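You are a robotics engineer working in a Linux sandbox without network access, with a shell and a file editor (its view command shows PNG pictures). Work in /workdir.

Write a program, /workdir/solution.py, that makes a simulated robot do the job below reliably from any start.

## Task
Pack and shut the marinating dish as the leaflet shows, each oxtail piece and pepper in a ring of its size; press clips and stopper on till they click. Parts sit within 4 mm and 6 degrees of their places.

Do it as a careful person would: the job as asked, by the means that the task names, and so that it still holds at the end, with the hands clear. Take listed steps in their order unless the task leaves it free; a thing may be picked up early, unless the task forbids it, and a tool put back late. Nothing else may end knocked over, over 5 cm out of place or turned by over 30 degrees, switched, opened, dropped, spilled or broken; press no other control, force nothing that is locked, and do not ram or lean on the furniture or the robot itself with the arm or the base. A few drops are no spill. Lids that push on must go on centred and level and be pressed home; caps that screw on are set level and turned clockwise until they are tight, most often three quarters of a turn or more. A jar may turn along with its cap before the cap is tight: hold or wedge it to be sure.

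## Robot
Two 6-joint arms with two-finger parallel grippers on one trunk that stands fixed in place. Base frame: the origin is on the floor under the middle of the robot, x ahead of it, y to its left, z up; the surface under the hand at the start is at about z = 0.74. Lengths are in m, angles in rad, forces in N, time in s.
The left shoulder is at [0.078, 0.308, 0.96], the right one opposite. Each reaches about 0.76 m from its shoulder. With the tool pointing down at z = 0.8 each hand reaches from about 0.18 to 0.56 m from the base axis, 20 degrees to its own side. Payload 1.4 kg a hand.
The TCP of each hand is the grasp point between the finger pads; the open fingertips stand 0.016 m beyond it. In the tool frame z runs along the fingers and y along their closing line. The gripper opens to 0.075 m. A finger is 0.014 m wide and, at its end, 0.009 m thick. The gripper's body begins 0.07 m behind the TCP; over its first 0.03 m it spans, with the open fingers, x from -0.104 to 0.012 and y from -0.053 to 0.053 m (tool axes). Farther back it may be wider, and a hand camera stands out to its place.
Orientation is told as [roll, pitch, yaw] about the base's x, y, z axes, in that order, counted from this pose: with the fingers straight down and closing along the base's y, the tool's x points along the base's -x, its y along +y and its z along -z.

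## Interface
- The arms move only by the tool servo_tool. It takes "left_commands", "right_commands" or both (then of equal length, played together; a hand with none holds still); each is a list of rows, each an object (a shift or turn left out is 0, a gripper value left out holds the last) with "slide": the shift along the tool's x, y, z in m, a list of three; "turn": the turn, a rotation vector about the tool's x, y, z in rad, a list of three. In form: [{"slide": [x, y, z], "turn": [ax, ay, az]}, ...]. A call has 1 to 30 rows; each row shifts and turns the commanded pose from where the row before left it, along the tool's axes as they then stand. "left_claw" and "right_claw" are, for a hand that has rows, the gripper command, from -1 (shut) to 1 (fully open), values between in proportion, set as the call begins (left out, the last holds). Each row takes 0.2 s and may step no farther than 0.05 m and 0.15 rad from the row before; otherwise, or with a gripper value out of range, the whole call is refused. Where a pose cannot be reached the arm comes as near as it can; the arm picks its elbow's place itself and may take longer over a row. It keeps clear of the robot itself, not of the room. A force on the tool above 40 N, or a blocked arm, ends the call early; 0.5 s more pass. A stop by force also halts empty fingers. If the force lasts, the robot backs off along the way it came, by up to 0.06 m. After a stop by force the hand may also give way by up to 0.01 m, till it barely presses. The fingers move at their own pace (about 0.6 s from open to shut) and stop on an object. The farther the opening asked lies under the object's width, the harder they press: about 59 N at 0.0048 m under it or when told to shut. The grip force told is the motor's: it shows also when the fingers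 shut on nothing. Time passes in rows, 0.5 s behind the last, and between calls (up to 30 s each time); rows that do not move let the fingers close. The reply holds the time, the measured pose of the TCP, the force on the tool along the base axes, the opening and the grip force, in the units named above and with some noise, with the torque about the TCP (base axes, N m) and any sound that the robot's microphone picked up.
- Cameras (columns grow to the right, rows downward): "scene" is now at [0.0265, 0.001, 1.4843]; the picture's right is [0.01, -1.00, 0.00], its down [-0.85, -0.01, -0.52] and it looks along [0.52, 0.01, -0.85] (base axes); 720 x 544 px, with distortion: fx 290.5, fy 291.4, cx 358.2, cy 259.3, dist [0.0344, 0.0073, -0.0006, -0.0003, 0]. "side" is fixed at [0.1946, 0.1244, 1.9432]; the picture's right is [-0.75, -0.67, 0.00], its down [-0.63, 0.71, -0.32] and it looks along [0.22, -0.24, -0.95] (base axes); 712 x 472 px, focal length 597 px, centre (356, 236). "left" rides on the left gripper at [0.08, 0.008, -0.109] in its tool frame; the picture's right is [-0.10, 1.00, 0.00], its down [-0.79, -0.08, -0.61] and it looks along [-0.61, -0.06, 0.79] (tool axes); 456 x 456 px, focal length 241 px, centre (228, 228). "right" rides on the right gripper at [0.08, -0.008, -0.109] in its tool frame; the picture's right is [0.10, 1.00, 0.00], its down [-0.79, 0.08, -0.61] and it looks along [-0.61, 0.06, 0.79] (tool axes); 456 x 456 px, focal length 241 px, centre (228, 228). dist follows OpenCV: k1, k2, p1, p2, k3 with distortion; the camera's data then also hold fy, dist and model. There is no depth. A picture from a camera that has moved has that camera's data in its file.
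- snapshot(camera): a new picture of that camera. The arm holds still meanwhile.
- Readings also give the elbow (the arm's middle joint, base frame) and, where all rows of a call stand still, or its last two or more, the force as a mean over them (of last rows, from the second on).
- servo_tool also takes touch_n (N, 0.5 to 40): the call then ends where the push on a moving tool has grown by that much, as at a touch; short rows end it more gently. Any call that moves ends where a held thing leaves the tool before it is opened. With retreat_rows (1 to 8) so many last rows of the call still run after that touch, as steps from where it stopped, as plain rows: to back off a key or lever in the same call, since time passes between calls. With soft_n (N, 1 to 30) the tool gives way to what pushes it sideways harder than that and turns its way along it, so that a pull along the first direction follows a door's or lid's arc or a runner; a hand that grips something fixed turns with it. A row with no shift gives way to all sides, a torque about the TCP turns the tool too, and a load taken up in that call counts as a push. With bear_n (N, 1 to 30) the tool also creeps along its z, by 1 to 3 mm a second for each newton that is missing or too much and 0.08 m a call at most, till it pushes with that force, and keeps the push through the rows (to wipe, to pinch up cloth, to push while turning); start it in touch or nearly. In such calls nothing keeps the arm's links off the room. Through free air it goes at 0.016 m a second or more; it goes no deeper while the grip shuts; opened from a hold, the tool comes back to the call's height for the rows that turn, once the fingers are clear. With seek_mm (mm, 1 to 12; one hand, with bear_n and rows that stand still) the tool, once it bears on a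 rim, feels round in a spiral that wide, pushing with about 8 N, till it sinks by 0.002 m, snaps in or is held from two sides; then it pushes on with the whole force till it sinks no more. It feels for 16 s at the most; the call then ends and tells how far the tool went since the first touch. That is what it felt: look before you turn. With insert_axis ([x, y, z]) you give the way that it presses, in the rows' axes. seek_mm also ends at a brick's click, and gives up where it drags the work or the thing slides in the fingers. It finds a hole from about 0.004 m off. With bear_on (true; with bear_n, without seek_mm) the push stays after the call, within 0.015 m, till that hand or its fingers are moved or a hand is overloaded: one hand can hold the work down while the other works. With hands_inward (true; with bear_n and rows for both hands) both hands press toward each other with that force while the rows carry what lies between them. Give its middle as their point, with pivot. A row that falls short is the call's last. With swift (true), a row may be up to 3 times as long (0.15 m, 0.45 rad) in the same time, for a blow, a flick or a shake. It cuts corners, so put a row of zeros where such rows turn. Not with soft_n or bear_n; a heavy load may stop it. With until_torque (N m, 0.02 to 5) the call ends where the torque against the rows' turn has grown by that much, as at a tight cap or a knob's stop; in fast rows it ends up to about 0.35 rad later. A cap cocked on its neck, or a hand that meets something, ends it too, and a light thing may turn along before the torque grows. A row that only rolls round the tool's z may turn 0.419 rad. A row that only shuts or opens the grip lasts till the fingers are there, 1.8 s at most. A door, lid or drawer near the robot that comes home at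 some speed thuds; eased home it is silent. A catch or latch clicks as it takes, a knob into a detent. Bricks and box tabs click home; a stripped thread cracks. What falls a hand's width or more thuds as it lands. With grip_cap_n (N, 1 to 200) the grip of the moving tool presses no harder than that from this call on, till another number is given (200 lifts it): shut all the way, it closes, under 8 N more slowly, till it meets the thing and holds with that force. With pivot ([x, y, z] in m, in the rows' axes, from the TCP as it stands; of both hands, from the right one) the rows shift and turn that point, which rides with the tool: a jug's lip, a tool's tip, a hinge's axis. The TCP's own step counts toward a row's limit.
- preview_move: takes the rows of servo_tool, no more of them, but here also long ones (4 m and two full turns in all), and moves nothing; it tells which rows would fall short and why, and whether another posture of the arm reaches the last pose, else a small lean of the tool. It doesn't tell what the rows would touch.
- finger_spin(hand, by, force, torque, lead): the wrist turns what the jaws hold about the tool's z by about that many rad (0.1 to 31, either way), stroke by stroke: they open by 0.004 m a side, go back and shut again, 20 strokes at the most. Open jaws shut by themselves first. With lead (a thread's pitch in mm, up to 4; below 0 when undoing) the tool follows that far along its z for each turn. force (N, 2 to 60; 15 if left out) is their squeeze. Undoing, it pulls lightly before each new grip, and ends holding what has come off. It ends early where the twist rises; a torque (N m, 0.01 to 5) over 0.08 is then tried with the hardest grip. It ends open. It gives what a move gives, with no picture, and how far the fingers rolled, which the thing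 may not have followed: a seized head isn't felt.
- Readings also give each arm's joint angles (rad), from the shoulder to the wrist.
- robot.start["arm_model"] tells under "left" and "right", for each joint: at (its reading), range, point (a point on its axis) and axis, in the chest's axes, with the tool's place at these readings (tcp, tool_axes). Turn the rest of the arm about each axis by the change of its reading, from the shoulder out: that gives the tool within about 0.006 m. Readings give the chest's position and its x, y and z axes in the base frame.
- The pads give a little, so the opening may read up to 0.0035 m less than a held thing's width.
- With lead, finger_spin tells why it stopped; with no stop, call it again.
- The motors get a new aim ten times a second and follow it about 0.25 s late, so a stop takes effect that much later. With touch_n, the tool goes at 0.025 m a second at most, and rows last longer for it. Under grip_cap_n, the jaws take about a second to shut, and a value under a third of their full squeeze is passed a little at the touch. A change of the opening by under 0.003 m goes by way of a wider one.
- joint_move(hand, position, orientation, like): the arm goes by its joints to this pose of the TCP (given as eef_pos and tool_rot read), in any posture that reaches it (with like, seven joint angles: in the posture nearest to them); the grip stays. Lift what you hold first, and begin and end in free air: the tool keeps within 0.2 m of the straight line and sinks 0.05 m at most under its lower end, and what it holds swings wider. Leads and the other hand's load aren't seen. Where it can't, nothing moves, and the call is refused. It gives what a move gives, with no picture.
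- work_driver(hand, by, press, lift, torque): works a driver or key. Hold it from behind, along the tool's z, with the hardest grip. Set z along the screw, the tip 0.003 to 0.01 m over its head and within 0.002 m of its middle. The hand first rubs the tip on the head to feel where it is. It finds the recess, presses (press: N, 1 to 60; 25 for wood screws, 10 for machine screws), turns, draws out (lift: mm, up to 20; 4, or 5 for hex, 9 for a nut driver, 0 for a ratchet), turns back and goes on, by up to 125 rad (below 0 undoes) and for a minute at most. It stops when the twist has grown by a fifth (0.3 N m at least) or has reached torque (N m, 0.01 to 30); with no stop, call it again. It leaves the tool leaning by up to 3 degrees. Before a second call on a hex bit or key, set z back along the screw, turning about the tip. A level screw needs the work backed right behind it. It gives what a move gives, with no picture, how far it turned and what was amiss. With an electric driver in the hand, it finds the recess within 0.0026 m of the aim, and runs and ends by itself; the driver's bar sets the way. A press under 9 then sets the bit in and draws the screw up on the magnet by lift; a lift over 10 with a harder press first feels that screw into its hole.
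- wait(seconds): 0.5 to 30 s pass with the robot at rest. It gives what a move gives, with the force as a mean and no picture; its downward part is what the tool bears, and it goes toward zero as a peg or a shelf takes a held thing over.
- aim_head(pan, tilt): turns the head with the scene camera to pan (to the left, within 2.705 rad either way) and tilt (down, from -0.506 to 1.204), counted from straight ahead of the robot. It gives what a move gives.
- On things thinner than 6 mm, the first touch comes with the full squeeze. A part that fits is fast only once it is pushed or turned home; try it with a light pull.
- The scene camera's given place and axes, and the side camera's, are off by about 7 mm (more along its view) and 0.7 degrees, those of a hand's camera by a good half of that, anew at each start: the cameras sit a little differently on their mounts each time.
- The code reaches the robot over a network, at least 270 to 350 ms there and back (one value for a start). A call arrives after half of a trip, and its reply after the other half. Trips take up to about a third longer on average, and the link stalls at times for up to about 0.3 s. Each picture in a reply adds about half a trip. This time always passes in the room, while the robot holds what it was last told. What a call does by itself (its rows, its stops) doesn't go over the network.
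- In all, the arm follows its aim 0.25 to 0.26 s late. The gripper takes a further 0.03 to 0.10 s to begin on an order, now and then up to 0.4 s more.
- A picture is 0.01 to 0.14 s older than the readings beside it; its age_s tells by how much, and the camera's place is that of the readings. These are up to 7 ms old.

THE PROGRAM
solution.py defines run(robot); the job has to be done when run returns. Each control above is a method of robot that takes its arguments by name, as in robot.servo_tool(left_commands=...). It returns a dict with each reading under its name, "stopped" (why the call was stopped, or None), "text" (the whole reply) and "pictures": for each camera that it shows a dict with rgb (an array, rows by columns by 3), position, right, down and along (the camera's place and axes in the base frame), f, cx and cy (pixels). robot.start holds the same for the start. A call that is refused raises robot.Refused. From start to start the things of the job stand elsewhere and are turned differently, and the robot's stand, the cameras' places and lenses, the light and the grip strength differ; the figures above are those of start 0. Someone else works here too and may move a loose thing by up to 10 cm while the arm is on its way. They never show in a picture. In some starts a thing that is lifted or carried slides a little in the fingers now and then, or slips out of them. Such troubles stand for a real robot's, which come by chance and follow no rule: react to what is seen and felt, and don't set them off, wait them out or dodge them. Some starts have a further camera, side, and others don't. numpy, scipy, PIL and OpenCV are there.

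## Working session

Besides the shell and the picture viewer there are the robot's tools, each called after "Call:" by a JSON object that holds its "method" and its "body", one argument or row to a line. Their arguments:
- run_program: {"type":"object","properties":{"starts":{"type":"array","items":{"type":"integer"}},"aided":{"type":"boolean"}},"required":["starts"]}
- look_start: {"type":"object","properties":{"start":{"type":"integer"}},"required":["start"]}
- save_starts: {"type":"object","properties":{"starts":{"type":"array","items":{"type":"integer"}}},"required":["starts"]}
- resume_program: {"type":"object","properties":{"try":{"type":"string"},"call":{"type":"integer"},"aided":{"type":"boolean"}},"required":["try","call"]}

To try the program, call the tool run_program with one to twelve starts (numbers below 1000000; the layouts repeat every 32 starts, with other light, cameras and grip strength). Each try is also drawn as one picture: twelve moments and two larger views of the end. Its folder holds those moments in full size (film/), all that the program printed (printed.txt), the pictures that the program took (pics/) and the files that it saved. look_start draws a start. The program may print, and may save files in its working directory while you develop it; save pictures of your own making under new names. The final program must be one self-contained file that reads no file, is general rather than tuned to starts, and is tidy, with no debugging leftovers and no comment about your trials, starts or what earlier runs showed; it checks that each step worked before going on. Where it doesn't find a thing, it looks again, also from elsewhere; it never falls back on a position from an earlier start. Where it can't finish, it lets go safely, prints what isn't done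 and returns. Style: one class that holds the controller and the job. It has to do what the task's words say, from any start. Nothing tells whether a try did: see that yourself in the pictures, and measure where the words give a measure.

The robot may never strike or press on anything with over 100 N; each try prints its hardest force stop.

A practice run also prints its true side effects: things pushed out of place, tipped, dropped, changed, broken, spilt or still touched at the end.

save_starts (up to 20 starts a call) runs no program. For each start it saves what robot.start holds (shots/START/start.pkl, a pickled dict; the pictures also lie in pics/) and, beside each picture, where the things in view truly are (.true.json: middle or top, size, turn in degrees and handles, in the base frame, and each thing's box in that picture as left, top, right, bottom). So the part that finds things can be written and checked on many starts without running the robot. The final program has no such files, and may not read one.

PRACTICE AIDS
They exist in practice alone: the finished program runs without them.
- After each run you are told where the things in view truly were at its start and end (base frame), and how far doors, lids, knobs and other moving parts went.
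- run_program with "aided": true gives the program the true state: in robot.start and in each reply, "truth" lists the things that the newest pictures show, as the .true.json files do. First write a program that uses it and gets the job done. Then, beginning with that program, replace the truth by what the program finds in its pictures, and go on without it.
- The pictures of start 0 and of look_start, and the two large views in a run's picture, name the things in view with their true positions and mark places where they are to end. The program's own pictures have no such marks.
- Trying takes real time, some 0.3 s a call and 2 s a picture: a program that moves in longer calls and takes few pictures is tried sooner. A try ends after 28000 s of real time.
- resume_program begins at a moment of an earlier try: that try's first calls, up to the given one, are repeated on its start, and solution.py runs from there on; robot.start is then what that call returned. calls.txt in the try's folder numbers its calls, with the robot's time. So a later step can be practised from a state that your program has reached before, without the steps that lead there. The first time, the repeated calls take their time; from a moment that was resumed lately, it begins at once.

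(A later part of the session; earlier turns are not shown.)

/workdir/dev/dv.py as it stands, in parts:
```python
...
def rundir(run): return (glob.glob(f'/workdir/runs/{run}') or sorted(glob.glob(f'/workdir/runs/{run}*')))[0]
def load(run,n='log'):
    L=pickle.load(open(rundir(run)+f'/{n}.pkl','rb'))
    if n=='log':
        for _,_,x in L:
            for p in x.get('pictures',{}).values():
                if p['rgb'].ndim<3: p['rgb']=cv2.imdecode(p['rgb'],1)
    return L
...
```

```bash
cd /workdir/dev; cat tr.py | head -20; sed -n 1,135p src/a_geom.py | grep -n "CRANK\|LOWEST\|HIGHEST\|STIFF\|def " ; python - <<'E'
from dv import *
L=pickle.load(open(rundir('030_start64')+'/log.pkl','rb'))
for k in list(range(625,628))+list(range(630,642)):
    n,kw,r=L[k]
    if 'right_joint angles' in r: print(k,n,len(kw.get('right_commands',[])),r['time_s'],r['right_eef_pos'],r['right_joint angles'],r['right_contact_force'],r['right_finger_gap'])
    elif 'tool' in kw: print(k,n,kw['tool'][:3,3],r['pictures']['right'].get('age_s'))
E
sed -n '/^499 .*PLAN/,/^541 /p' ../runs/030_start73/notes.txt | cut -c1-150
```

```text
# tr.py RUN word : how the things with this word in their name truly moved
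from dv import *
L=pickle.load(open(rundir(sys.argv[1])+'/log.pkl','rb'));lo,hi=(map(int,sys.argv[3:5]) if len(sys.argv)>3 else (0,9999));last=[]
for k,(n,a,r) in enumerate(L):
    if lo<=k<=hi and r.get('pictures') and r.get('truth'):
        for t in r['truth']:
            if sys.argv[2] in t['name']:
                key=(*t['centre'],t['yaw'],t['tilt'])
                if not any(np.abs(np.subtract(key,o)*(1000,1000,1000,.4,.5)).max()<1.5 for o in last): print(k,t['name'][:5],key);last.append(key)
20:def shift(x=0.0, y=0.0, z=0.0):
26:def turn(axis, angle):
37:def upright(x, y, z, yaw=0.0):
41:def step(twist):
48:def between(a, b):
54:def apply(pose, points):
58:def spread_over(poses, points):
62:def heading(pose):
66:def lean(pose):
70:def apart(a, b):
74:def wrap(angle, period=2 * math.pi):
84:UPPER_ARM, FOREARM, CRANK, WRIST = 0.264, math.hypot(0.06, 0.245), math.atan2(0.06, 0.245), 0.074
86:LOWEST = np.array([-2.4, -1.536, CRANK, -1.536, -1.536, -2.059])
87:HIGHEST = np.array([2.4, 2.059, 3.054, 1.536, 1.536, 2.059])
88:STIFFNESS = np.array([80.0, 80.0, 80.0, 10.0, 10.0, 10.0])      # N m a radian
91:def forward(hand, q):
96:def inverse(hand, pose):
107:    return np.stack([swing, raised, bend + CRANK, pitch - raised - bend - CRANK,
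111:def give(hand, q):
114:    return slopes / STIFFNESS[:, None]
117:def gripper_outline():
119:    def line(a, b, spacing):
626 servo_tool 29 1648.2 [0.6342, -0.0546, 0.8347] [0.497, 1.215, 0.0, 0.618, 0.719, 2.096, 0.735] [0.3, 0.0, 0.0] 0.0449
627 snapshot [ 0.651 -0.061  0.827] 0.046
631 servo_tool 30 1667.0 [0.6151, -0.0771, 0.8465] [0.243, 1.091, 0.0, 0.838, 0.681, 0.866, -0.855] [-5.0, -1.0, 0.4] 0.0657
632 servo_tool 3 1668.5 [0.6407, -0.0686, 0.8273] [0.248, 1.302, 0.0, 0.504, 0.778, 0.867, -0.852] [-8.6, -1.9, -1.1] 0.0657
633 snapshot [ 0.656 -0.07   0.821] 0.045
634 wait 0 1671.4 [0.6408, -0.0683, 0.8293] [0.248, 1.304, 0.0, 0.494, 0.785, 0.867, -0.852] [-7.2, -1.6, 0.3] 0.0657
635 snapshot [ 0.658 -0.07   0.823] 0.026
636 servo_tool 7 1674.4 [0.6297, -0.0663, 0.7928] [0.255, 1.391, 0.0, 0.44, 0.827, 0.86, -0.871] [-4.4, -0.6, 0.8] 0.0657
637 servo_tool 5 1676.3 [0.6332, -0.0622, 0.7786] [0.258, 1.442, 0.0, 0.394, 0.808, 0.857, -0.878] [3.6, -0.2, 0.0] 0.0657
638 servo_tool 5 1678.1 [0.6301, -0.0668, 0.7631] [0.253, 1.464, 0.0, 0.405, 0.801, 0.855, -0.888] [-14.7, -3.8, 1.6] 0.0657
639 servo_tool 3 1680.1 [0.6325, -0.0672, 0.7625] [0.251, 1.466, 0.0, 0.405, 0.789, 0.857, -0.888] [-11.2, -2.1, 0.6] 0.0
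640 servo_tool 3 1681.8 [0.6367, -0.066, 0.7662] [0.251, 1.473, 0.0, 0.382, 0.785, 0.855, -0.888] [1.9, 0.7, -0.3] 0.0078
641 servo_tool 7 1683.5 [0.6093, -0.0732, 0.7537] [0.251, 1.504, 0.0, 0.335, 0.941, 0.853, -0.89] [-4.3, -1.6, -2.8] 0.0078
499 1267s PLAN clip [532.1 -188.3 740.0] right seat [340.3 -207.2 786.0] cost 3.0 w37 face 270 tilt 0 spin 0   cpu 0.5
501 1272s    locate clip  sup 0.87 c0.65 seen 0.99 h0 moved [1.0 0.7 -0.0 -0.0 -0.0 -1.4] err[14.3 -3.4 -0.0 -0.5]
501 1272s    locate dish  sup 0.85 c0.87 seen 0.29 h0 moved [3.6 -3.3 -3.6 0.2 -0.9 -0.5] err[14.8 0.4 -3.6 -0.0]
501 1272s    locate stopper  sup 0.92 c0.96 seen 0.97 h0 moved [0.9 0.1 -0.1 -0.0 0.0 -0.0] err[14.8 -3.3 -0.1 -49.5]
502 1276s   lower [36.0] at [-0.1 0.5 35.6] F[1.0 0.1 0.2] M[-0.1 0.2] lag[0.4 0.2 -4.8]
504 1280s   lower [13.0 0.0] at [-2.0 -0.0 -3.2] F[0.5 0.5 0.6] M[-0.1 0.0] lag[2.4 -0.3 -2.1]
505 1281s  take True gap 36.0
508 1288s    hold sup 0.83 c0.60 seen 0.47 h0 gap 36.0 moved [-0.6 -0.2 0.2 0.0 0.0 0.0] err[12.8 -3.2 -0.7 -0.1]
508 1288s    locate lid  sup 0.54 c0.62 seen 0.42 h0 moved [-4.1 4.0 -0.6 0.3 0.1 0.9] err[12.0 -3.0 -1.6 0.4]
508 1288s   aim: tool off [-3.8 -1.1 -48.2 -0.6 0.1 1.5] world [1.4 3.8 48.2] TRUE[-1.5 -2.6 48.0 -1.0] tilt 0 EST[-0.9 -3.8 48.1]
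510 1292s   lower [31.0 22.0] at [0.6 0.9 22.7] F[2.7 1.5 0.1] M[0.1 0.7] lag[1.5 -2.0 -2.1]
511 1292s    hold sup 0.87 c0.62 seen 0.46 h0 gap 36.0 moved [-0.3 -0.0 0.1 0.0 0.0 0.0] err[12.9 -3.6 -1.1 -0.2]
511 1292s    locate lid  sup 0.59 c0.57 seen 0.38 h0 moved [-1.9 1.1 -0.5 0.7 0.6 -0.1] err[10.8 -4.8 -1.5 0.4]
511 1292s   aim: tool off [-2.8 -2.2 -21.4 0.5 -0.3 -0.6] world [2.3 2.7 21.4] TRUE[0.3 1.5 21.0 1.0] tilt 1 EST[-2.3 -2.9 22.7]
512 1295s   lower [19.0] at [-0.6 -0.5 17.8] F[1.3 -0.1 0.4] M[0.2 0.5] lag[2.1 -1.4 -0.8]
513 1296s   lower [8.0] at [1.1 -0.0 9.6] F[-0.1 -1.1 1.1] M[-0.2 0.3] lag[1.0 -1.4 -2.5]
514 1296s    hold sup 0.98 c0.65 seen 0.46 h0 gap 36.0 moved [1.1 -0.0 0.0 0.0 0.0 0.0] err[11.5 -2.7 -0.7 -0.7]
514 1296s    locate lid  sup 0.62 c0.57 seen 0.35 h0 moved [1.5 -1.1 -0.5 0.3 0.2 0.1] err[12.0 -3.3 -1.5 0.4]
514 1296s   aim: tool off [1.4 1.3 -10.7 0.1 0.0 -0.1] world [-1.4 -1.3 10.7] TRUE[-0.9 3.4 11.0 1.0] tilt 1 EST[1.3 1.5 10.9]
515 1299s   lower [-3.0] at [-1.4 -0.9 3.3] F[-1.0 -0.4 7.6] M[-0.3 0.8] lag[1.8 0.7 -8.9]
516 1301s   lead [338.8 -209.6 813.2] F[-1.1 -0.3 4.3] M[-0.4 -0.1] lag[-2.3 -0.2 -7.4]
517 1302s   push (2, 0) at [-1.2 -1.1 3.8] [-0.5 0.2 0.1] F[-1.0 0.3 3.6] M[-0.1 -0.4] lag[-1.7 -1.0 -4.9]
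519 1308s   push (1, 2) at [-1.6 -3.6 3.7] [-0.7 0.7 0.3] F[-0.7 0.2 2.5] M[-0.7 -0.3] lag[-1.0 -0.8 -4.4]
521 1313s   push (1, 3.5) at [-1.8 -4.8 3.7] [-0.6 1.1 0.3] F[-0.8 0.5 2.8] M[-0.1 0.0] lag[-1.3 -0.5 -4.7]
522 1315s   lead [338.6 -212.5 812.5] F[-0.2 0.1 10.6] M[-0.9 -0.1] lag[-12.8 2.1 -17.6]
523 1317s   push (10, 0) at [-2.0 -4.7 3.8] [-0.6 1.1 0.4] F[-0.7 -0.2 0.9] M[-0.2 -0.4] lag[-1.4 0.0 -5.6]
526 1322s  PRESS clip 2
530 1330s   lower [16.0 7.0] at [0.3 1.2 7.5] F[-0.4 -0.8 0.8] M[-0.1 -0.1] lag[0.9 -0.8 -2.9]
531 1332s   lower [-3.0] at [0.2 0.5 4.2] F[-0.3 -0.8 7.2] M[-0.3 0.6] lag[0.4 -0.6 -10.2]
532 1333s   lead [340.4 -207.7 829.0] F[0.0 0.7 7.3] M[-0.5 0.1] lag[-6.2 -0.9 -11.7]
533 1335s   push (6, 0) at [0.3 0.6 4.8] [0.1 -0.2 0.1] F[-1.0 -0.6 2.9] M[-0.3 0.2] lag[0.5 -0.5 -3.8]
534 1337s   lead [340.3 -207.2 828.1] F[0.6 0.2 14.2] M[-1.1 0.4] lag[-16.1 -0.6 -21.8]
535 1338s   push (14, 0) at [0.1 0.7 4.5] [-0.1 -0.1 0.1] F[0.3 1.0 3.7] M[-0.7 0.0] lag[0.5 0.0 -4.3]
537 1344s   push (8, 2) at [0.4 0.7 4.7] [-0.1 -0.1 0.1] F[-1.3 1.1 1.5] M[-0.3 -0.2] lag[0.4 0.2 -4.0]
538 1346s   lead [339.9 -206.5 826.8] F[0.3 0.2 21.7] M[-1.2 0.5] lag[-26.1 -0.6 -31.7]
539 1348s   push (22, 0) at [0.5 0.9 4.6] [-0.1 -0.4 0.1] F[0.1 1.2 5.3] M[-0.3 0.5] lag[-0.4 0.5 -5.7]
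540 1350s  CONFIRM clip False TRUE[-0.9 3.4 11.0 1.0] tilt 1 EST[-0.0 -0.0 0.0]
540 1350s PLAN clip [340.4 -208.2 786.0] right seat [340.4 -208.2 786.0] cost 4.6 w37 face 270 tilt 0 spin 0   cpu 0.2
542 1352s    locate clip  sup 0.91 c0.62 seen 0.99 h0 moved [0.6 4.0 0.3 0.0 -0.0 -0.5] err[12.5 -0.1 -1.7 -0.5]
542 1352s    locate dish  sup 0.62 c0.60 seen 0.46 h0 moved [0.9 -3.0 -1.6 0.2 0.5 -1.1] err[13.5 -2.9 -1.6 -0.2]
543 1355s   lower [36.0] at [-0.7 -0.9 36.0] F[-0.1 -0.2 0.3] M[-0.4 0.0] lag[0.9 1.0 -2.4]
545 1359s   lower [13.0 0.0] at [0.1 0.5 -0.8] F[-0.5 0.1 1.2] M[-0.1 -0.2] lag[0.0 -0.2 -2.3]
546 1361s  take True gap 36.0
549 1364s    hold sup 0.55 c0.39 seen 0.49 h0 gap 36.0 moved [0.7 0.1 0.0 0.0 0.0 0.0] err[11.9 -0.9 -1.0 -0.5]
549 1364s    locate lid  sup 0.57 c0.58 seen 0.41 h0 moved [-1.3 3.6 -0.3 0.3 0.3 1.2] err[11.3 -3.7 -1.3 0.5]
549 1364s   aim: tool off [-0.0 1.3 -48.1 0.2 -0.1 1.0] world [-1.3 0.1 48.1] TRUE[0.0 4.5 49.0 -0.0] tilt 19 EST[1.3 -0.0 48.8]
551 1369s   lower [31.0 22.0] at [-0.3 0.2 21.5] F[-0.2 -0.1 0.9] M[0.0 0.0] lag[0.9 -0.3 -3.1]
552 1369s    hold sup 0.53 c0.37 seen 0.48 h0 gap 36.0 moved [0.6 0.0 0.1 0.0 0.0 0.0] err[11.5 -0.5 -1.7 -0.5]
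552 1369s    locate lid  sup 0.54 c0.54 seen 0.38 h0 moved [0.1 -1.0 -0.7 0.2 0.4 -0.3] err[12.2 -3.6 -1.7 0.2]
552 1369s   aim: tool off [0.1 1.1 -21.9 0.1 -0.2 -0.4] world [-1.1 -0.1 21.9] TRUE[-1.0 4.4 23.0 1.0] tilt 19 EST[1.1 0.1 22.2]
553 1372s   lower [8.0] at [-1.5 -0.5 7.2] F[-0.6 0.0 -0.3] M[-0.1 0.1] lag[2.3 -0.0 -2.3]
554 1372s    hold sup 0.59 c0.40 seen 0.50 h0 gap 36.0 moved [-0.6 -0.2 0.2 -0.0 0.0 0.0] err[11.2 -0.9 -1.1 -0.5]
554 1372s    locate lid  sup 0.62 c0.56 seen 0.36 h0 moved [0.5 0.2 -1.0 0.0 0.3 0.3] err[12.1 -3.1 -2.0 0.5]
554 1372s   aim: tool off [0.7 1.4 -8.1 -0.7 0.3 -0.0] world [-1.4 -0.6 8.1] TRUE[-1.0 4.4 8.0 1.0] tilt 19 EST[1.7 0.8 7.8]
555 1374s   lower [-3.0] at [-1.4 -0.7 0.4] F[-0.7 0.6 5.9] M[0.7 -0.1] lag[3.7 0.4 -5.6]
556 1376s   lead [339.3 -208.4 810.9] F[-1.8 0.2 6.3] M[0.7 -1.2] lag[-3.5 -0.0 -9.3]
557 1377s   push (2, 0) at [-1.9 -0.5 0.3] [-0.5 0.2 0.0] F[-0.6 -0.6 4.5] M[0.1 0.0] lag[-2.7 -0.2 -7.2]
559 1383s   push (1, 2) at [-1.8 -0.7 0.2] [-0.5 0.3 0.1] F[-1.3 -0.1 5.5] M[0.5 -0.4] lag[-2.7 -0.3 -7.0]
561 1388s   push (1, 3.5) at [-1.6 -0.8 0.1] [-0.5 0.7 0.3] F[-0.5 -1.3 4.3] M[0.6 -0.5] lag[-2.6 -0.5 -7.0]
562 1390s   lead [338.8 -208.7 809.6] F[-0.8 0.4 14.2] M[0.4 -1.4] lag[-14.2 0.2 -19.6]
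563 1392s   push (10, 0) at [-2.1 -1.1 0.2] [-0.5 0.6 0.1] F[-1.6 -0.7 4.2] M[0.2 -0.7] lag[-3.2 0.4 -8.3]
566 1397s  PRESS clip 2
570 1406s   lower [16.0 7.0] at [0.0 0.5 7.4] F[-0.2 -0.2 1.2] M[-0.1 -0.1] lag[0.0 -0.6 -2.6]
571 1407s   lower [-3.0] at [-0.5 0.1 3.7] F[-2.3 0.1 7.1] M[0.0 0.1] lag[0.5 -0.7 -9.5]
572 1409s   lead [339.8 -207.9 828.6] F[-0.4 0.3 7.7] M[-0.2 0.4] lag[-6.7 -0.5 -11.6]
573 1410s   push (6, 0) at [-0.6 -0.0 4.6] [0.5 0.4 0.2] F[0.0 0.7 1.2] M[-0.2 0.1] lag[-0.2 -0.3 -3.6]
574 1412s   lead [339.5 -207.1 827.9] F[0.0 0.7 13.3] M[-1.1 0.8] lag[-17.0 -0.2 -21.6]
575 1414s   push (14, 0) at [-0.3 0.8 4.5] [0.5 0.6 0.3] F[1.1 1.3 3.3] M[0.0 0.9] lag[-0.5 -1.0 -4.3]
577 1420s   push (8, 2) at [-0.4 0.8 4.7] [0.4 0.7 0.0] F[2.6 1.7 2.0] M[-0.2 0.3] lag[-0.2 -1.2 -4.1]
578 1422s   lead [339.1 -206.8 826.9] F[-0.4 1.7 20.9] M[-1.5 0.3] lag[-27.5 -0.3 -31.4]
579 1424s   push (22, 0) at [-0.3 0.3 4.4] [0.3 0.8 0.2] F[0.3 -0.3 3.8] M[-0.3 0.3] lag[-1.1 0.2 -5.1]
580 1426s  CONFIRM clip False TRUE[-1.0 4.4 8.0 1.0] tilt 19 EST[-0.0 -0.0 0.0]
580 1426s PLAN clip [340.6 -208.0 786.0] right seat [340.6 -208.0 786.0] cost 4.5 w37 face 270 tilt 0 spin 0   cpu 0.3
582 1428s    locate clip  sup 0.90 c0.61 seen 0.99 h0 moved [0.4 1.6 0.0 0.0 -0.0 0.1] err[12.1 0.4 -2.0 0.5]
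582 1428s    locate dish  sup 0.60 c0.60 seen 0.46 h0 moved [0.6 -3.1 -1.7 -0.1 0.5 -1.4] err[13.8 -3.0 -1.7 -0.4]
583 1431s   lower [36.0] at [0.1 -0.2 35.3] F[-0.3 -0.4 0.8] M[-0.4 -0.1] lag[0.1 -0.6 -1.9]
585 1435s   lower [13.0 0.0] at [0.1 -0.0 0.9] F[1.0 -0.2 0.1] M[-0.3 -0.1] lag[-0.2 0.1 -2.7]
586 1436s  take True gap 35.8
589 1440s    hold sup 0.65 c0.46 seen 0.49 h0 gap 35.8 moved [-0.4 -0.5 0.8 0.0 -0.0 -0.0] err[12.5 0.2 -0.9 0.4]
589 1440s    locate lid  sup 0.47 c0.61 seen 0.41 h0 moved [-1.9 3.8 0.3 0.1 0.0 1.3] err[11.4 -3.2 -0.7 0.5]
589 1440s   aim: tool off [-2.7 0.9 -47.6 -0.1 -0.0 1.1] world [-0.7 2.7 47.6] TRUE[0.2 2.5 48.0 -1.0] tilt 15 EST[0.9 -2.7 48.0]
591 1445s   lower [31.0 22.0] at [-0.4 0.6 21.6] F[-0.1 -0.2 0.9] M[0.2 0.1] lag[0.8 -1.4 -1.2]
592 1445s    hold sup 0.50 c0.44 seen 0.50 h0 gap 35.8 moved [0.1 0.5 -0.8 -0.0 -0.0 -0.1] err[12.7 -1.0 -1.5 0.3]
592 1445s    locate lid  sup 0.48 c0.56 seen 0.38 h0 moved [-1.0 0.1 0.6 0.4 0.1 -0.1] err[11.2 -4.2 -0.4 0.4]
592 1445s   aim: tool off [-1.1 0.3 -20.0 -0.2 0.1 -0.0] world [-0.2 1.1 20.0] TRUE[0.1 3.5 22.0 -0.0] tilt 15 EST[0.4 -1.0 21.3]
593 1447s   lower [8.0] at [0.6 -0.3 8.6] F[0.3 -0.5 0.6] M[-0.1 -0.2] lag[0.2 -1.1 -1.8]
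594 1447s    hold sup 0.70 c0.48 seen 0.50 h0 gap 35.8 moved [0.1 -0.5 1.1 0.0 0.0 0.0] err[12.5 -0.2 -1.0 0.3]
594 1447s    locate lid  sup 0.48 c0.50 seen 0.35 h0 moved [1.7 -1.8 -0.9 0.3 0.0 -0.3] err[13.1 -2.6 -1.9 0.1]
594 1447s   aim: tool off [1.6 0.6 -11.6 0.0 0.0 -0.3] world [-0.7 -1.6 11.6] TRUE[-1.0 5.4 11.0 -0.0] tilt 15 EST[0.6 1.6 11.0]
595 1450s   lower [-3.0] at [-0.9 -1.2 0.9] F[-1.4 0.3 6.5] M[-0.7 -0.1] lag[0.9 0.3 -5.8]
596 1452s   lead [339.1 -209.8 812.4] F[-0.4 -0.3 4.7] M[-0.7 0.1] lag[-4.1 -0.3 -7.7]
597 1453s   push (2, 0) at [-1.2 -1.0 1.1] [-0.3 0.0 -0.2] F[-0.6 1.4 4.0] M[-0.5 0.0] lag[-2.8 -1.0 -5.1]
599 1458s   push (1, 2) at [-1.1 -0.6 1.0] [-0.2 -0.1 -0.1] F[0.5 0.2 3.8] M[-0.4 -0.1] lag[-2.7 -1.2 -5.0]
600 1463s   !! pop 
601 1464s   push (1, 3.5) at [-1.0 -2.2 1.1] [-0.1 0.4 -0.1] F[0.3 0.5 3.5] M[-0.5 -0.2] lag[-2.6 -0.9 -5.0]
602 1466s   lead [338.9 -209.9 811.6] F[0.7 0.6 11.5] M[-1.3 0.1] lag[-14.7 -0.6 -17.9]
603 1467s   push (10, 0) at [-0.9 -1.5 1.5] [-0.1 0.3 -0.1] F[0.4 0.9 5.5] M[-0.3 -0.6] lag[-3.5 -0.1 -6.4]
606 1472s  PRESS clip 1
610 1481s   lower [16.0 7.0] at [-0.6 0.0 5.6] F[-0.4 -0.4 0.9] M[0.1 0.6] lag[1.1 -0.8 -0.1]
611 1482s   lower [-3.0] at [-0.6 0.1 4.2] F[-1.1 0.3 6.1] M[-0.2 0.5] lag[1.8 -1.0 -7.4]
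612 1484s   lead [339.6 -208.0 828.9] F[-0.6 1.3 7.1] M[-0.6 -0.2] lag[-5.4 -0.9 -8.9]
613 1485s   push (6, 0) at [-0.9 0.0 4.6] [-0.1 0.3 -0.2] F[-1.4 -1.1 1.4] M[-0.5 -0.3] lag[0.9 -0.4 -0.8]
614 1487s   lead [338.9 -207.3 827.7] F[0.7 0.3 13.3] M[-1.3 0.1] lag[-15.6 -0.6 -18.9]
615 1489s   push (14, 0) at [-0.8 0.4 4.3] [0.1 0.0 0.0] F[1.0 0.6 2.8] M[-0.2 0.0] lag[0.1 -0.3 -1.7]
617 1495s   push (8, 2) at [-1.2 0.7 4.5] [-0.2 -0.1 -0.1] F[0.5 0.8 1.7] M[-0.5 0.2] lag[0.7 -0.2 -1.1]
618 1497s   lead [338.6 -206.8 826.8] F[-0.5 -0.6 19.7] M[-1.2 0.3] lag[-26.2 -1.4 -29.0]
619 1499s   push (22, 0) at [-1.0 0.8 4.5] [-0.1 -0.2 -0.0] F[1.3 0.1 2.6] M[0.0 0.4] lag[0.1 -0.2 -2.9]
620 1501s  CONFIRM clip False TRUE[-1.0 5.4 11.0 -0.0] tilt 15 EST[-0.0 -0.0 0.0]
622 1505s    locate lid  sup 0.64 c0.78 seen 0.59 h0 moved [-0.6 -0.6 0.1 0.1 -0.0 0.1] err[13.7 -2.3 -0.9 0.2]
622 1505s  PRESS clip 1
626 1517s   lower [16.0 7.0] at [-1.6 -0.9 5.4] F[0.7 0.6 -0.8] M[0.0 -0.7] lag[2.0 -1.0 -1.1]
627 1518s   lower [-3.0] at [-0.8 -0.9 1.6] F[-2.0 -0.8 2.9] M[0.3 0.1] lag[2.8 0.0 -5.7]
628 1520s   lead [415.9 -214.1 825.9] F[-1.7 -0.5 7.5] M[0.7 -0.1] lag[-5.9 -0.2 -13.2]
629 1522s   push (6, 0) at [0.1 0.1 2.2] [-0.2 0.3 0.0] F[-0.8 -0.1 -0.5] M[0.4 -0.1] lag[0.5 -1.2 -2.5]
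630 1524s   lead [416.8 -213.0 824.9] F[0.7 1.8 13.6] M[0.1 0.4] lag[-20.1 -0.0 -27.9]
631 1525s   push (14, 0) at [0.0 -0.1 2.3] [-0.5 0.4 0.0] F[-0.8 0.7 0.2] M[0.0 -0.7] lag[1.4 0.4 -3.5]
633 1531s   push (8, 2) at [0.1 -0.1 2.1] [-0.2 0.2 0.0] F[-0.9 -1.4 -0.1] M[-0.2 0.0] lag[1.7 -0.1 -2.5]
634 1533s   lead [416.4 -212.7 823.3] F[0.6 0.1 21.8] M[-0.1 0.6] lag[-33.5 -0.3 -41.7]
635 1535s   push (22, 0) at [0.3 0.1 1.6] [-0.2 0.2 0.0] F[-1.5 0.5 2.6] M[-0.3 -0.1] lag[0.8 0.3 -4.5]
640 1553s    locate lid  sup 0.74 c0.72 seen 0.66 h0 moved [0.1 -0.5 3.7 -0.3 0.9 0.0] err[14.2 -2.2 2.7 0.2]
640 1553s  PRESS clip 1
644 1565s   lower [16.0 7.0] at [0.4 -0.1 6.7] F[-0.2 -0.1 0.0] M[0.3 0.1] lag[-0.2 -0.4 -4.0]
645 1566s   !! snap 
645 1566s   lower [-3.0] at [-0.3 0.9 3.0] F[-0.8 0.8 3.9] M[-0.2 -0.1] lag[0.2 -1.1 -10.0]
646 1569s PLAN clip [340.8 -208.2 786.0] right seat [342.0 -208.9 786.0] cost 4.7 w37 face 270 tilt 0 spin 0   cpu 0.2
650 1584s    locate clip  sup 0.87 c0.60 seen 0.99 h0 moved [0.4 3.5 0.2 0.0 -0.0 -0.6] err[12.1 -0.7 -1.8 -0.3]
< truncated lines 171-184 >
...up 0.81 c0.45 seen 0.99 h0 moved [-0.7 0.6 0.2 0.0 0.0 0.9] err[12.7 -1.3 -1.8 0.6]
670 1634s    locate dish  sup 0.68 c0.74 seen 0.63 h0 moved [1.0 0.2 -0.1 0.2 0.1 0.3] err[13.2 -2.4 -0.1 0.2]
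671 1636s   lower [36.0] at [1.5 1.0 38.2] F[0.0 -0.5 1.4] M[0.0 0.0] lag[0.7 -2.6 -1.2]
673 1641s   lower [13.0 0.0] at [-0.2 -0.3 0.0] F[-0.4 -0.4 0.5] M[-0.1 0.1] lag[0.1 -1.9 -1.7]
674 1642s  take True gap 35.9
677 1646s    hold sup 0.71 c0.45 seen 0.49 h0 gap 35.9 moved [0.1 0.6 1.6 -0.0 0.0 -0.1] err[13.1 0.1 -0.4 0.6]
677 1646s    locate lid  sup 0.76 c0.78 seen 0.64 h0 moved [-1.2 1.6 -2.2 0.0 0.8 0.5] err[13.0 -1.1 -3.2 0.2]
677 1646s   aim: tool off [0.5 -1.2 -49.1 0.4 0.1 0.6] world [-1.2 0.5 49.1] TRUE[-0.7 0.4 48.0 -1.0] tilt 16 EST[1.3 -0.4 48.8]
679 1651s   lower [31.0 22.0] at [-0.9 0.5 21.1] F[-0.3 -0.4 0.7] M[-0.2 0.2] lag[0.7 -1.7 -0.6]
680 1651s    hold sup 0.71 c0.46 seen 0.48 h0 gap 35.9 moved [0.0 0.0 -0.0 -0.0 0.0 -0.0] err[12.3 -0.3 -0.0 1.0]
680 1651s    locate lid  sup 0.71 c0.78 seen 0.59 h0 moved [-0.8 0.0 -2.3 0.0 0.9 -0.2] err[13.0 -1.9 -3.3 0.1]
680 1651s   aim: tool off [1.0 -0.5 -20.9 0.2 -0.2 -0.0] world [-0.5 1.1 20.9] TRUE[-1.7 0.4 20.0 -1.0] tilt 16 EST[0.6 -0.9 20.8]
681 1654s   lower [8.0] at [-1.0 0.6 8.3] F[-0.4 0.1 -0.2] M[-0.2 0.3] lag[1.5 -1.6 -0.8]
682 1654s    hold sup 0.71 c0.47 seen 0.48 h0 gap 35.9 moved [0.0 0.0 0.0 -0.0 0.0 -0.0] err[12.7 -0.5 0.0 1.0]
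682 1654s    locate lid  sup 0.68 c0.77 seen 0.56 h0 moved [0.0 -0.3 -2.3 0.1 0.9 0.1] err[13.3 -1.9 -3.3 0.1]
682 1654s   aim: tool off [0.6 -1.6 -8.1 0.2 -0.2 0.1] world [-1.5 0.7 8.1] TRUE[-0.7 0.4 7.0 -1.0] tilt 16 EST[1.7 -0.4 8.2]
683 1656s   lower [-3.0] at [-1.5 0.2 1.2] F[-1.9 -0.1 5.9] M[-0.1 -0.4] lag[2.9 -1.7 -5.0]
684 1658s   lead [339.2 -208.6 811.7] F[1.0 -0.4 5.7] M[0.2 -0.6] lag[-5.9 -6.2 -7.7]
685 1659s   push (2, 0) at [-2.1 0.1 1.5] [0.4 0.2 -0.5] F[-0.2 0.0 2.9] M[0.4 -0.2] lag[-3.8 -4.8 -4.8]
687 1665s   push (1, 2) at [-1.9 0.0 1.4] [0.4 0.3 -0.2] F[-0.6 -0.8 3.8] M[0.0 -0.1] lag[-4.0 -4.7 -4.7]
689 1670s   push (1, 3.5) at [-1.8 0.7 1.2] [0.5 0.7 -0.4] F[-1.0 0.5 3.4] M[0.3 -0.8] lag[-3.8 -4.6 -4.7]
690 1672s   lead [337.9 -208.1 810.5] F[-0.8 -0.8 11.9] M[1.1 -1.0] lag[-20.0 -15.8 -18.0]
691 1674s   push (10, 0) at [-2.0 0.9 1.2] [0.5 0.9 -0.6] F[-0.2 1.4 5.0] M[-0.2 -0.7] lag[-5.2 -4.7 -5.7]
694 1679s  PRESS clip 2
698 1688s   lower [16.0 7.0] at [-0.5 0.1 6.4] F[0.3 -0.8 0.5] M[0.1 0.3] lag[0.4 -1.1 -0.4]
699 1689s   !! snap 
699 1689s   lower [-3.0] at [0.3 0.2 1.2] F[-2.2 -1.1 4.8] M[-0.5 -0.2] lag[0.1 -1.3 -4.6]
700 1692s  CONFIRM clip True TRUE[-0.7 0.4 7.0 -1.0] tilt 16 EST[-0.0 -0.0 0.0]
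700 1692s PLAN clip [508.9 139.7 740.0] left seat [435.7 64.7 786.0] cost 2.5 w37 face 270 tilt 0 spin 180   cpu 0.1
703 1702s    locate clip  sup 0.92 c0.70 seen 0.99 h0 moved [-0.6 -0.8 -0.1 -0.0 0.0 -0.6] err[15.9 0.5 -0.1 0.9]
704 1704s   lower [36.0] at [-0.7 2.0 32.7] F[0.0 -0.3 0.5] M[0.1 0.2] lag[0.5 -4.5 -3.0]
706 1709s   lower [13.0 0.0] at [0.0 0.1 -0.8] F[0.1 -0.4 1.2] M[-0.2 0.3] lag[0.9 -1.1 -4.1]
707 1710s  take True gap 36.0
710 1718s    hold sup 0.85 c0.60 seen 0.52 h0 gap 36.0 moved [0.0 0.6 -1.2 0.0 0.0 0.0] err[14.3 -1.5 0.2 -0.0]
710 1718s    locate lid  sup 0.67 c0.58 seen 0.39 h0 moved [2.4 -2.0 2.6 0.0 -0.1 0.6] err[15.5 -0.7 1.6 0.8]
710 1718s   aim: tool off [3.0 0.8 -44.4 0.5 0.1 -0.2] world [1.0 3.0 44.4] TRUE[-1.0 5.4 46.0 1.0] tilt 1 EST[0.6 3.1 47.3]
712 1722s   lower [31.0 22.0] at [-0.3 0.4 23.0] F[0.1 0.5 0.0] M[0.7 0.2] lag[0.0 -1.4 -4.9]
713 1722s    hold sup 0.83 c0.60 seen 0.51 h0 gap 36.0 moved [-0.0 -0.0 0.1 0.0 0.0 0.0] err[14.7 -2.5 -0.2 -0.3]
713 1722s    locate lid  sup 0.61 c0.51 seen 0.36 h0 moved [-0.5 2.0 2.1 0.4 -0.0 -0.7] err[13.4 -1.0 1.1 0.1]
713 1722s   aim: tool off [1.4 0.0 -24.2 -0.4 -0.2 -0.5] world [0.1 1.4 24.2] TRUE[-1.9 3.4 25.0 1.0] tilt 1 EST[0.2 1.3 26.1]
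714 1725s   lower [8.0] at [1.0 0.9 7.4] F[0.6 -0.9 -0.1] M[0.2 0.0] lag[-0.7 -1.6 -4.4]
715 1725s    hold sup 0.97 c0.68 seen 0.50 h0 gap 36.0 moved [-0.3 0.0 0.1 0.0 0.0 0.0] err[13.9 -2.8 -0.9 -0.3]
715 1725s    locate lid  sup 0.53 c0.46 seen 0.31 h0 moved [-1.3 0.1 -0.5 -0.5 -0.2 0.7] err[13.2 -2.3 -1.5 0.8]
715 1725s   aim: tool off [1.7 2.3 -9.1 0.1 0.2 0.1] world [2.4 1.6 9.1] TRUE[-0.9 3.4 9.0 1.0] tilt 1 EST[2.3 1.8 9.4]
716 1728s   lower [-3.0] at [2.4 1.0 3.8] F[1.9 -0.3 5.6] M[0.1 0.7] lag[-2.6 -1.5 -11.1]
717 1730s   lead [436.2 65.3 816.1] F[-0.4 -0.1 5.3] M[0.1 0.3] lag[-7.1 -1.7 -17.4]
718 1731s   push (2, 0) at [2.0 1.0 4.0] [0.2 0.3 0.1] F[1.1 -1.9 2.7] M[0.2 -0.9] lag[-3.8 -2.6 -12.9]
720 1736s   push (1, 2) at [1.9 1.7 3.5] [0.2 0.6 -0.2] F[-1.3 0.6 3.5] M[0.2 -0.5] lag[-3.3 -1.6 -12.3]
722 1742s   push (1, 3.5) at [2.6 3.5 3.4] [0.1 1.2 -0.1] F[-1.1 0.7 3.9] M[0.1 -0.2] lag[-3.3 -1.6 -12.4]
723 1744s   lead [436.1 67.4 815.0] F[0.0 -0.9 13.8] M[1.0 -0.1] lag[-16.7 -2.6 -39.1]
724 1746s   push (10, 0) at [2.3 3.6 3.6] [0.1 1.2 -0.3] F[-1.2 0.6 1.6] M[0.6 0.3] lag[-3.7 -2.2 -13.6]
727 1751s  PRESS clip 3
731 1760s   lower [16.0 7.0] at [-0.0 -0.5 8.4] F[0.4 0.5 -0.1] M[-0.2 0.3] lag[-0.8 -2.4 -3.9]
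732 1761s   lower [-3.0] at [0.2 -0.5 5.8] F[0.3 -1.0 3.3] M[0.2 0.8] lag[-1.1 -1.9 -12.7]
733 1763s   lead [433.9 65.6 829.9] F[-0.8 0.1 6.7] M[0.3 0.3] lag[-6.5 -2.1 -20.2]
734 1764s   push (6, 0) at [0.1 -0.1 5.9] [-0.3 -0.0 0.1] F[-1.9 0.3 1.2] M[-0.3 -0.6] lag[-1.1 -3.1 -5.0]
735 1766s   lead [433.3 65.0 828.9] F[1.5 -1.0 14.7] M[0.8 0.4] lag[-14.7 -1.5 -41.8]
736 1768s   push (14, 0) at [0.2 -0.6 6.0] [-0.6 0.1 0.1] F[-0.1 -0.8 1.8] M[0.2 -0.1] lag[-1.8 -3.2 -6.1]
738 1774s   push (8, 2) at [0.3 -1.4 6.3] [-0.7 0.6 0.4] F[4.6 -3.5 1.6] M[0.1 0.9] lag[-1.2 -2.0 -5.5]
739 1777s   lead [432.6 64.6 827.8] F[-0.2 0.0 22.9] M[1.3 0.1] lag[-24.6 -1.6 -62.5]
740 1779s   push (22, 0) at [0.2 -0.9 5.8] [-1.0 0.5 0.4] F[0.8 -0.3 2.9] M[0.3 0.2] lag[-1.7 -2.0 -6.9]
741 1781s  CONFIRM clip False TRUE[-0.9 3.4 9.0 1.0] tilt 1 EST[0.0 0.0 0.0]
741 1781s PLAN clip [434.0 65.8 786.0] left seat [434.0 65.8 786.0] cost 3.3 w37 face 270 tilt 8 spin 180   cpu 0.2
743 1784s    locate clip  sup 0.85 c0.62 seen 0.99 h0 moved [2.8 1.1 0.7 0.0 -0.0 -1.7] err[13.9 -6.2 -1.3 -1.7]
743 1784s    locate dish  sup 0.59 c0.63 seen 0.52 h0 moved [-0.5 -4.3 -0.0 -0.7 0.9 -0.6] err[16.0 -4.4 -0.0 0.6]
743 1784s    locate tray  sup 1.00 c0.99 seen 0.48 h0 moved [-0.3 -1.7 -0.1 0.0 0.0 0.0] 
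744 1786s   lower [36.0] at [1.3 1.5 39.8] F[0.4 -0.2 0.6] M[0.5 0.3] lag[0.7 -2.5 -2.2]
746 1791s   lower [13.0 0.0] at [0.2 1.0 -0.1] F[-0.8 0.3 -0.1] M[0.0 0.5] lag[-1.2 -2.9 -4.5]
747 1792s  take True gap 36.0
750 1796s    hold sup 0.34 c0.37 seen 0.51 h0 gap 36.0 moved [0.0 0.0 -0.0 0.0 0.0 0.0] err[14.2 -4.9 -0.6 -0.9]
750 1796s    locate lid  sup 0.59 c0.54 seen 0.45 h0 moved [1.4 3.4 2.7 0.4 0.2 0.2] err[14.2 -1.4 1.7 0.4]
750 1796s   aim: tool off [-6.5 2.1 -45.3 0.5 0.1 0.2] world [2.1 -0.2 45.8] TRUE[0.0 4.5 47.0 1.0] tilt 17 EST[1.8 -0.0 47.7]
752 1800s   lower [31.0 22.0] at [0.8 0.6 25.2] F[-0.7 0.0 0.7] M[-0.2 0.2] lag[0.0 -2.3 -3.7]
753 1800s    hold sup 0.61 c0.42 seen 0.51 h0 gap 36.0 moved [0.1 -0.4 1.4 0.0 -0.0 -0.0] err[14.4 -4.9 0.3 -1.5]
753 1800s    locate lid  sup 0.63 c0.54 seen 0.40 h0 moved [0.0 -0.9 0.9 0.2 -0.2 0.5] err[15.1 -1.4 -0.1 0.9]
753 1800s   aim: tool off [-4.0 1.0 -26.8 -0.2 -0.2 0.4] world [1.0 -0.3 27.1] TRUE[-1.0 4.4 27.0 2.0] tilt 17 EST[1.1 -0.3 28.5]
754 1803s   lower [8.0] at [0.7 -0.6 9.6] F[-0.5 0.2 0.5] M[0.1 0.6] lag[-0.8 -1.5 -5.3]
755 1803s    hold sup 0.38 c0.39 seen 0.50 h0 gap 36.0 moved [0.0 0.0 -0.0 -0.0 0.0 -0.0] err[13.9 -5.3 0.8 -1.3]
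755 1803s    locate lid  sup 0.66 c0.61 seen 0.36 h0 moved [-1.4 3.1 -1.2 0.1 -1.0 -1.0] err[11.9 -2.6 -2.2 -0.1]
755 1803s   aim: tool off [0.0 1.4 -9.9 -0.5 -0.2 -0.8] world [1.5 1.3 9.8] TRUE[-1.0 4.4 9.0 2.0] tilt 17 EST[1.6 1.4 11.0]
756 1806s   lower [-3.0] at [1.8 0.1 0.8] F[-0.9 -0.1 2.5] M[-0.1 0.4] lag[-2.7 -1.6 -9.1]
757 1808s   lead [436.3 67.3 812.0] F[1.6 -1.2 5.3] M[-0.2 0.8] lag[-7.9 0.8 -15.6]
758 1809s   push (2, 0) at [1.6 -0.1 0.7] [-0.6 -0.0 -0.3] F[-0.3 0.1 3.4] M[-0.4 0.6] lag[-3.9 -0.8 -10.9]
760 1814s   push (1, 2) at [1.8 -0.2 0.7] [-0.6 0.1 0.1] F[0.4 -0.3 3.3] M[-0.1 0.7] lag[-3.6 -0.5 -10.7]
761 1819s   !! pop 
762 1820s   push (1, 3.5) at [2.1 -0.7 0.9] [-0.9 0.1 0.1] F[0.0 -0.5 3.4] M[-0.2 0.5] lag[-3.7 -0.6 -10.8]
763 1822s   lead [435.5 66.3 810.9] F[0.7 -0.5 13.7] M[-0.7 1.3] lag[-19.7 6.2 -35.5]
764 1823s   push (10, 0) at [1.5 -1.5 0.8] [-0.8 -0.2 0.0] F[0.3 0.3 3.9] M[-0.1 0.0] lag[-4.6 -0.2 -12.1]
767 1828s  PRESS clip 2
771 1836s   lower [16.0 7.0] at [-0.6 -0.7 6.1] F[0.3 0.2 -0.2] M[0.0 0.3] lag[-0.8 -1.5 -3.8]
772 1838s   !! snap 
772 1838s   lower [-3.0] at [-0.5 -0.2 2.9] F[-4.6 2.6 3.2] M[-0.3 0.2] lag[0.4 -0.1 -9.6]
773 1840s  CONFIRM clip True TRUE[-1.0 4.4 9.0 2.0] tilt 17 EST[0.0 0.0 0.0]
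777 1857s    locate lid  sup 0.61 c0.61 seen 0.61 h0 moved [0.1 -2.6 -0.4 -0.6 0.2 0.2] err[14.5 -2.6 -1.4 0.1]
777 1857s  PRESS clip 3
781 1869s   lower [16.0 7.0] at [-0.8 -0.4 6.3] F[-0.1 0.4 1.1] M[0.0 0.3] lag[-0.2 -1.3 -2.1]
782 1871s   lower [-3.0] at [-1.1 -0.8 1.5] F[-1.8 0.1 4.9] M[-0.4 0.2] lag[0.9 -0.4 -6.6]
783 1872s   lead [416.2 -213.7 826.1] F[0.0 -0.6 6.7] M[0.3 0.0] lag[-8.0 -0.2 -14.5]
784 1874s   push (6, 0) at [-1.3 -0.9 2.6] [-0.5 0.1 0.3] F[-1.3 0.2 0.5] M[-0.4 0.0] lag[-0.6 -0.6 -3.6]
785 1876s   lead [416.3 -213.1 824.8] F[0.7 1.0 14.9] M[0.0 -0.1] lag[-21.2 -0.2 -28.3]
786 1878s   push (14, 0) at [-1.1 -0.6 1.9] [-0.5 0.0 0.3] F[0.6 1.0 2.1] M[0.2 -0.4] lag[-0.8 -0.4 -4.2]
788 1884s   push (8, 2) at [-1.3 -0.7 1.9] [-0.5 0.0 0.6] F[-1.1 -0.5 0.8] M[-0.2 0.2] lag[-0.8 -0.2 -3.4]
789 1886s   lead [415.5 -213.0 823.6] F[0.3 0.4 21.3] M[-0.8 0.1] lag[-34.3 -0.5 -42.9]
790 1888s   push (22, 0) at [-1.3 -0.5 2.1] [-0.5 0.0 0.7] F[-0.5 -0.1 1.7] M[-0.3 -0.1] lag[-1.4 0.0 -5.7]
795 1906s    locate lid  sup 0.78 c0.76 seen 0.64 h0 moved [-0.1 -0.6 4.2 -0.4 1.1 0.1] err[15.1 -2.7 3.2 0.1]
795 1906s  PRESS clip 3
799 1917s   lower [16.0 7.0] at [-0.9 1.1 5.7] F[-3.6 2.9 0.7] M[-0.7 0.0] lag[0.9 -1.0 -3.2]
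800 1919s   lower [-3.0] at [-1.7 1.3 3.0] F[-0.6 0.0 4.0] M[0.6 0.5] lag[2.3 -2.6 -9.3]
801 1921s   lead [359.3 67.9 828.5] F[-0.4 0.4 7.4] M[0.2 -0.3] lag[-4.6 1.0 -15.8]
802 1922s   push (6, 0) at [-1.9 1.2 3.5] [0.6 0.3 -0.2] F[0.3 0.0 2.1] M[0.1 0.0] lag[0.6 -1.2 -3.8]
803 1924s   lead [358.8 67.9 827.6] F[-0.2 -0.4 12.7] M[-0.1 -0.3] lag[-13.5 6.9 -30.7]
804 1926s   push (14, 0) at [-1.6 1.5 3.5] [0.7 0.0 -0.1] F[-1.3 1.2 1.6] M[0.3 0.3] lag[-0.0 -1.3 -4.7]
806 1932s   push (8, 2) at [-1.7 1.0 3.2] [0.7 -0.1 -0.1] F[-0.5 0.7 1.6] M[-0.3 0.0] lag[0.2 -1.5 -3.7]
807 1934s   lead [358.8 68.3 826.9] F[-0.7 -0.7 23.6] M[0.8 -0.2] lag[-23.2 13.6 -45.8]
808 1936s   push (22, 0) at [-1.5 1.2 3.4] [0.6 -0.1 -0.2] F[1.0 -1.7 1.2] M[0.3 0.2] lag[-0.9 -1.6 -5.3]
811 1942s    locate lid  sup 0.68 c0.67 seen 0.73 h0 moved [2.0 0.8 4.8 0.7 0.6 -0.2] err[14.4 -0.7 3.8 -0.0]
811 1942s  PRESS clip 3
815 1955s   lower [16.0 7.0] at [-0.3 1.2 6.8] F[0.5 0.0 1.0] M[-0.3 0.3] lag[0.0 -2.2 -4.6]
816 1957s   lower [-3.0] at [0.0 0.9 3.1] F[-0.5 2.0 3.4] M[0.1 0.6] lag[-0.1 -3.1 -10.7]
817 1958s   lead [436.6 64.6 828.2] F[-1.6 0.0 6.2] M[0.1 -0.2] lag[-7.6 0.3 -20.8]
818 1960s   push (6, 0) at [0.1 1.0 3.4] [-0.2 0.1 -0.2] F[0.1 0.7 0.7] M[0.2 0.0] lag[-0.5 -2.3 -5.4]
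819 1962s   lead [436.1 64.3 827.3] F[-0.8 1.3 14.8] M[0.2 0.0] lag[-18.7 5.6 -41.2]
820 1964s   push (14, 0) at [0.2 0.9 3.2] [-0.2 0.6 -0.2] F[-1.0 0.4 1.8] M[0.0 0.0] lag[-1.0 -2.3 -6.1]
822 1970s   push (8, 2) at [0.2 0.7 3.3] [-0.0 0.6 -0.2] F[-2.3 0.5 1.6] M[-0.1 0.2] lag[-0.7 -2.5 -5.5]
823 1972s   lead [435.4 64.3 826.0] F[1.0 -1.0 23.4] M[1.0 0.0] lag[-30.8 11.0 -60.9]
824 1974s   push (22, 0) at [0.3 0.7 3.2] [-0.1 0.6 -0.5] F[0.5 0.1 2.7] M[0.0 -0.1] lag[-1.4 -1.5 -7.3]
829 1990s    locate lid  sup 0.55 c0.60 seen 0.93 h0 moved [0.0 -1.6 0.2 0.9 -0.0 0.0] err[16.0 -0.8 -0.8 0.0]
829 1990s  PRESS clip 3
833 2003s   lower [16.0 7.0] at [-0.1 -1.0 7.1] F[0.4 0.6 0.7] M[-0.6 -0.4] lag[-0.2 -0.9 -1.2]
834 2004s   !! snap 
834 2004s   lower [-3.0] at [0.5 -0.1 1.0] F[-0.9 -1.2 6.7] M[-0.4 0.3] lag[-1.0 0.0 -5.2]
835 2007s PLAN stopper [601.8 -192.3 740.0] right seat [391.0 -69.8 813.5] cost 3.6 w22 face 105 tilt -8 spin 300   cpu 0.0
837 2010s    locate stopper  sup 1.00 c0.97 seen 0.97 h0 moved [-1.4 -1.5 -0.1 0.0 -0.0 -0.0] err[16.5 -2.2 -0.1 -49.5]
838 2012s   lower [36.0] at [0.3 0.1 39.3] F[-3.4 0.2 -0.3] M[0.3 -0.4] lag[-0.7 -0.6 -2.5]
840 2016s   lower [13.0 0.0] at [-3.1 -0.7 -4.4] F[-0.4 0.6 -0.1] M[-0.1 0.1] lag[1.1 0.2 1.0]
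841 2018s  take True gap 19.8
845 2030s    hold sup 0.86 c0.98 seen 0.42 h0 gap 19.8 moved [0.3 0.3 0.1 0.0 0.0 -0.0] err[14.8 -3.1 -1.5 -48.5]
845 2030s    locate lid  sup 0.50 c0.49 seen 0.68 h0 moved [-2.4 1.0 0.6 -1.0 0.3 0.1] err[14.8 -3.0 -0.4 0.1]
845 2030s   aim: tool off [6.5 -1.6 -46.0 -0.2 0.1 -0.1] world [1.4 1.1 46.4] TRUE[1.8 -0.9 47.5 48.0] tilt 2 EST[1.4 0.6 47.1]
847 2035s   lower [27.5 18.5] at [-0.3 -0.9 18.1] F[1.8 1.5 0.5] M[-0.5 0.1] lag[-1.3 -0.2 -3.5]
848 2035s    hold sup 0.73 c0.95 seen 0.42 h0 gap 19.8 moved [0.1 0.1 0.1 0.0 0.0 -0.0] err[14.8 -3.8 -1.1 -48.5]
848 2035s    locate lid  sup 0.60 c0.60 seen 0.58 h0 moved [-0.1 0.4 0.1 -0.2 0.2 -0.0] err[14.4 -3.1 -0.9 0.1]
848 2035s   aim: tool off [2.9 0.2 -18.5 -0.1 0.1 -0.0] world [-0.0 -0.5 18.7] TRUE[-0.4 -0.9 18.5 48.0] tilt 2 EST[-0.3 -0.4 18.9]
849 2038s   lower [4.5] at [-0.3 0.1 5.6] F[0.3 -0.1 1.0] M[-0.5 0.4] lag[-0.6 -0.9 -4.7]
850 2038s    hold sup 1.00 c0.98 seen 0.42 h0 gap 19.8 moved [0.0 0.3 0.4 0.0 0.0 0.0] err[14.9 -4.0 -0.5 -48.5]
850 2038s    locate lid  sup 0.53 c0.52 seen 0.51 h0 moved [-0.5 0.1 -0.2 -0.2 -0.1 -0.1] err[14.3 -3.6 -1.2 -0.0]
850 2038s   aim: tool off [-0.0 -0.6 -6.5 -0.2 0.1 -0.0] world [-0.2 1.1 6.4] TRUE[0.0 0.0 5.5 48.0] tilt 2 EST[0.2 1.0 6.2]
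851 2040s   lower [-3.0] at [-0.2 1.2 4.0] F[0.6 0.3 6.2] M[0.2 1.7] lag[-0.5 -2.2 -11.7]
852 2042s   lead [386.8 -70.5 843.1] F[-0.9 -0.3 5.1] M[-0.2 0.8] lag[-9.2 -4.1 -15.0]
853 2043s   push (2, 0) at [-0.5 1.9 3.4] [-0.3 0.2 -0.3] F[0.7 -0.1 4.3] M[-0.1 0.7] lag[-6.4 -2.1 -11.1]
855 2049s   push (1, 2) at [-0.7 1.6 3.4] [-0.4 0.3 -0.5] F[-2.6 -3.0 3.5] M[-0.3 0.3] lag[-5.8 -1.9 -10.8]
857 2054s   push (1, 3.5) at [-0.8 2.0 3.8] [-0.2 0.2 -0.5] F[-0.9 -1.5 2.9] M[0.2 0.6] lag[-6.0 -2.0 -11.3]
858 2056s   lead [385.9 -69.6 842.2] F[0.9 1.1 12.8] M[-0.2 1.1] lag[-25.0 -9.5 -35.4]
859 2058s   push (10, 0) at [-0.6 2.3 3.5] [-0.5 0.2 -0.4] F[-3.2 -5.1 4.1] M[0.8 0.5] lag[-6.8 -2.1 -12.0]
862 2063s  PRESS stopper 4
866 2071s   lower [16.0 7.0] at [-0.0 0.2 6.1] F[0.4 1.9 1.1] M[-0.2 0.4] lag[0.1 -2.4 -3.2]
867 2073s   !! snap 
867 2073s   lower [-3.0] at [0.5 0.1 2.1] F[-0.2 0.4 2.8] M[0.0 0.6] lag[-0.4 -2.5 -8.5]
868 2075s  CONFIRM stopper True TRUE[0.0 0.0 5.5 48.0] tilt 2 EST[0.0 0.0 0.0]
870 2084s END
```

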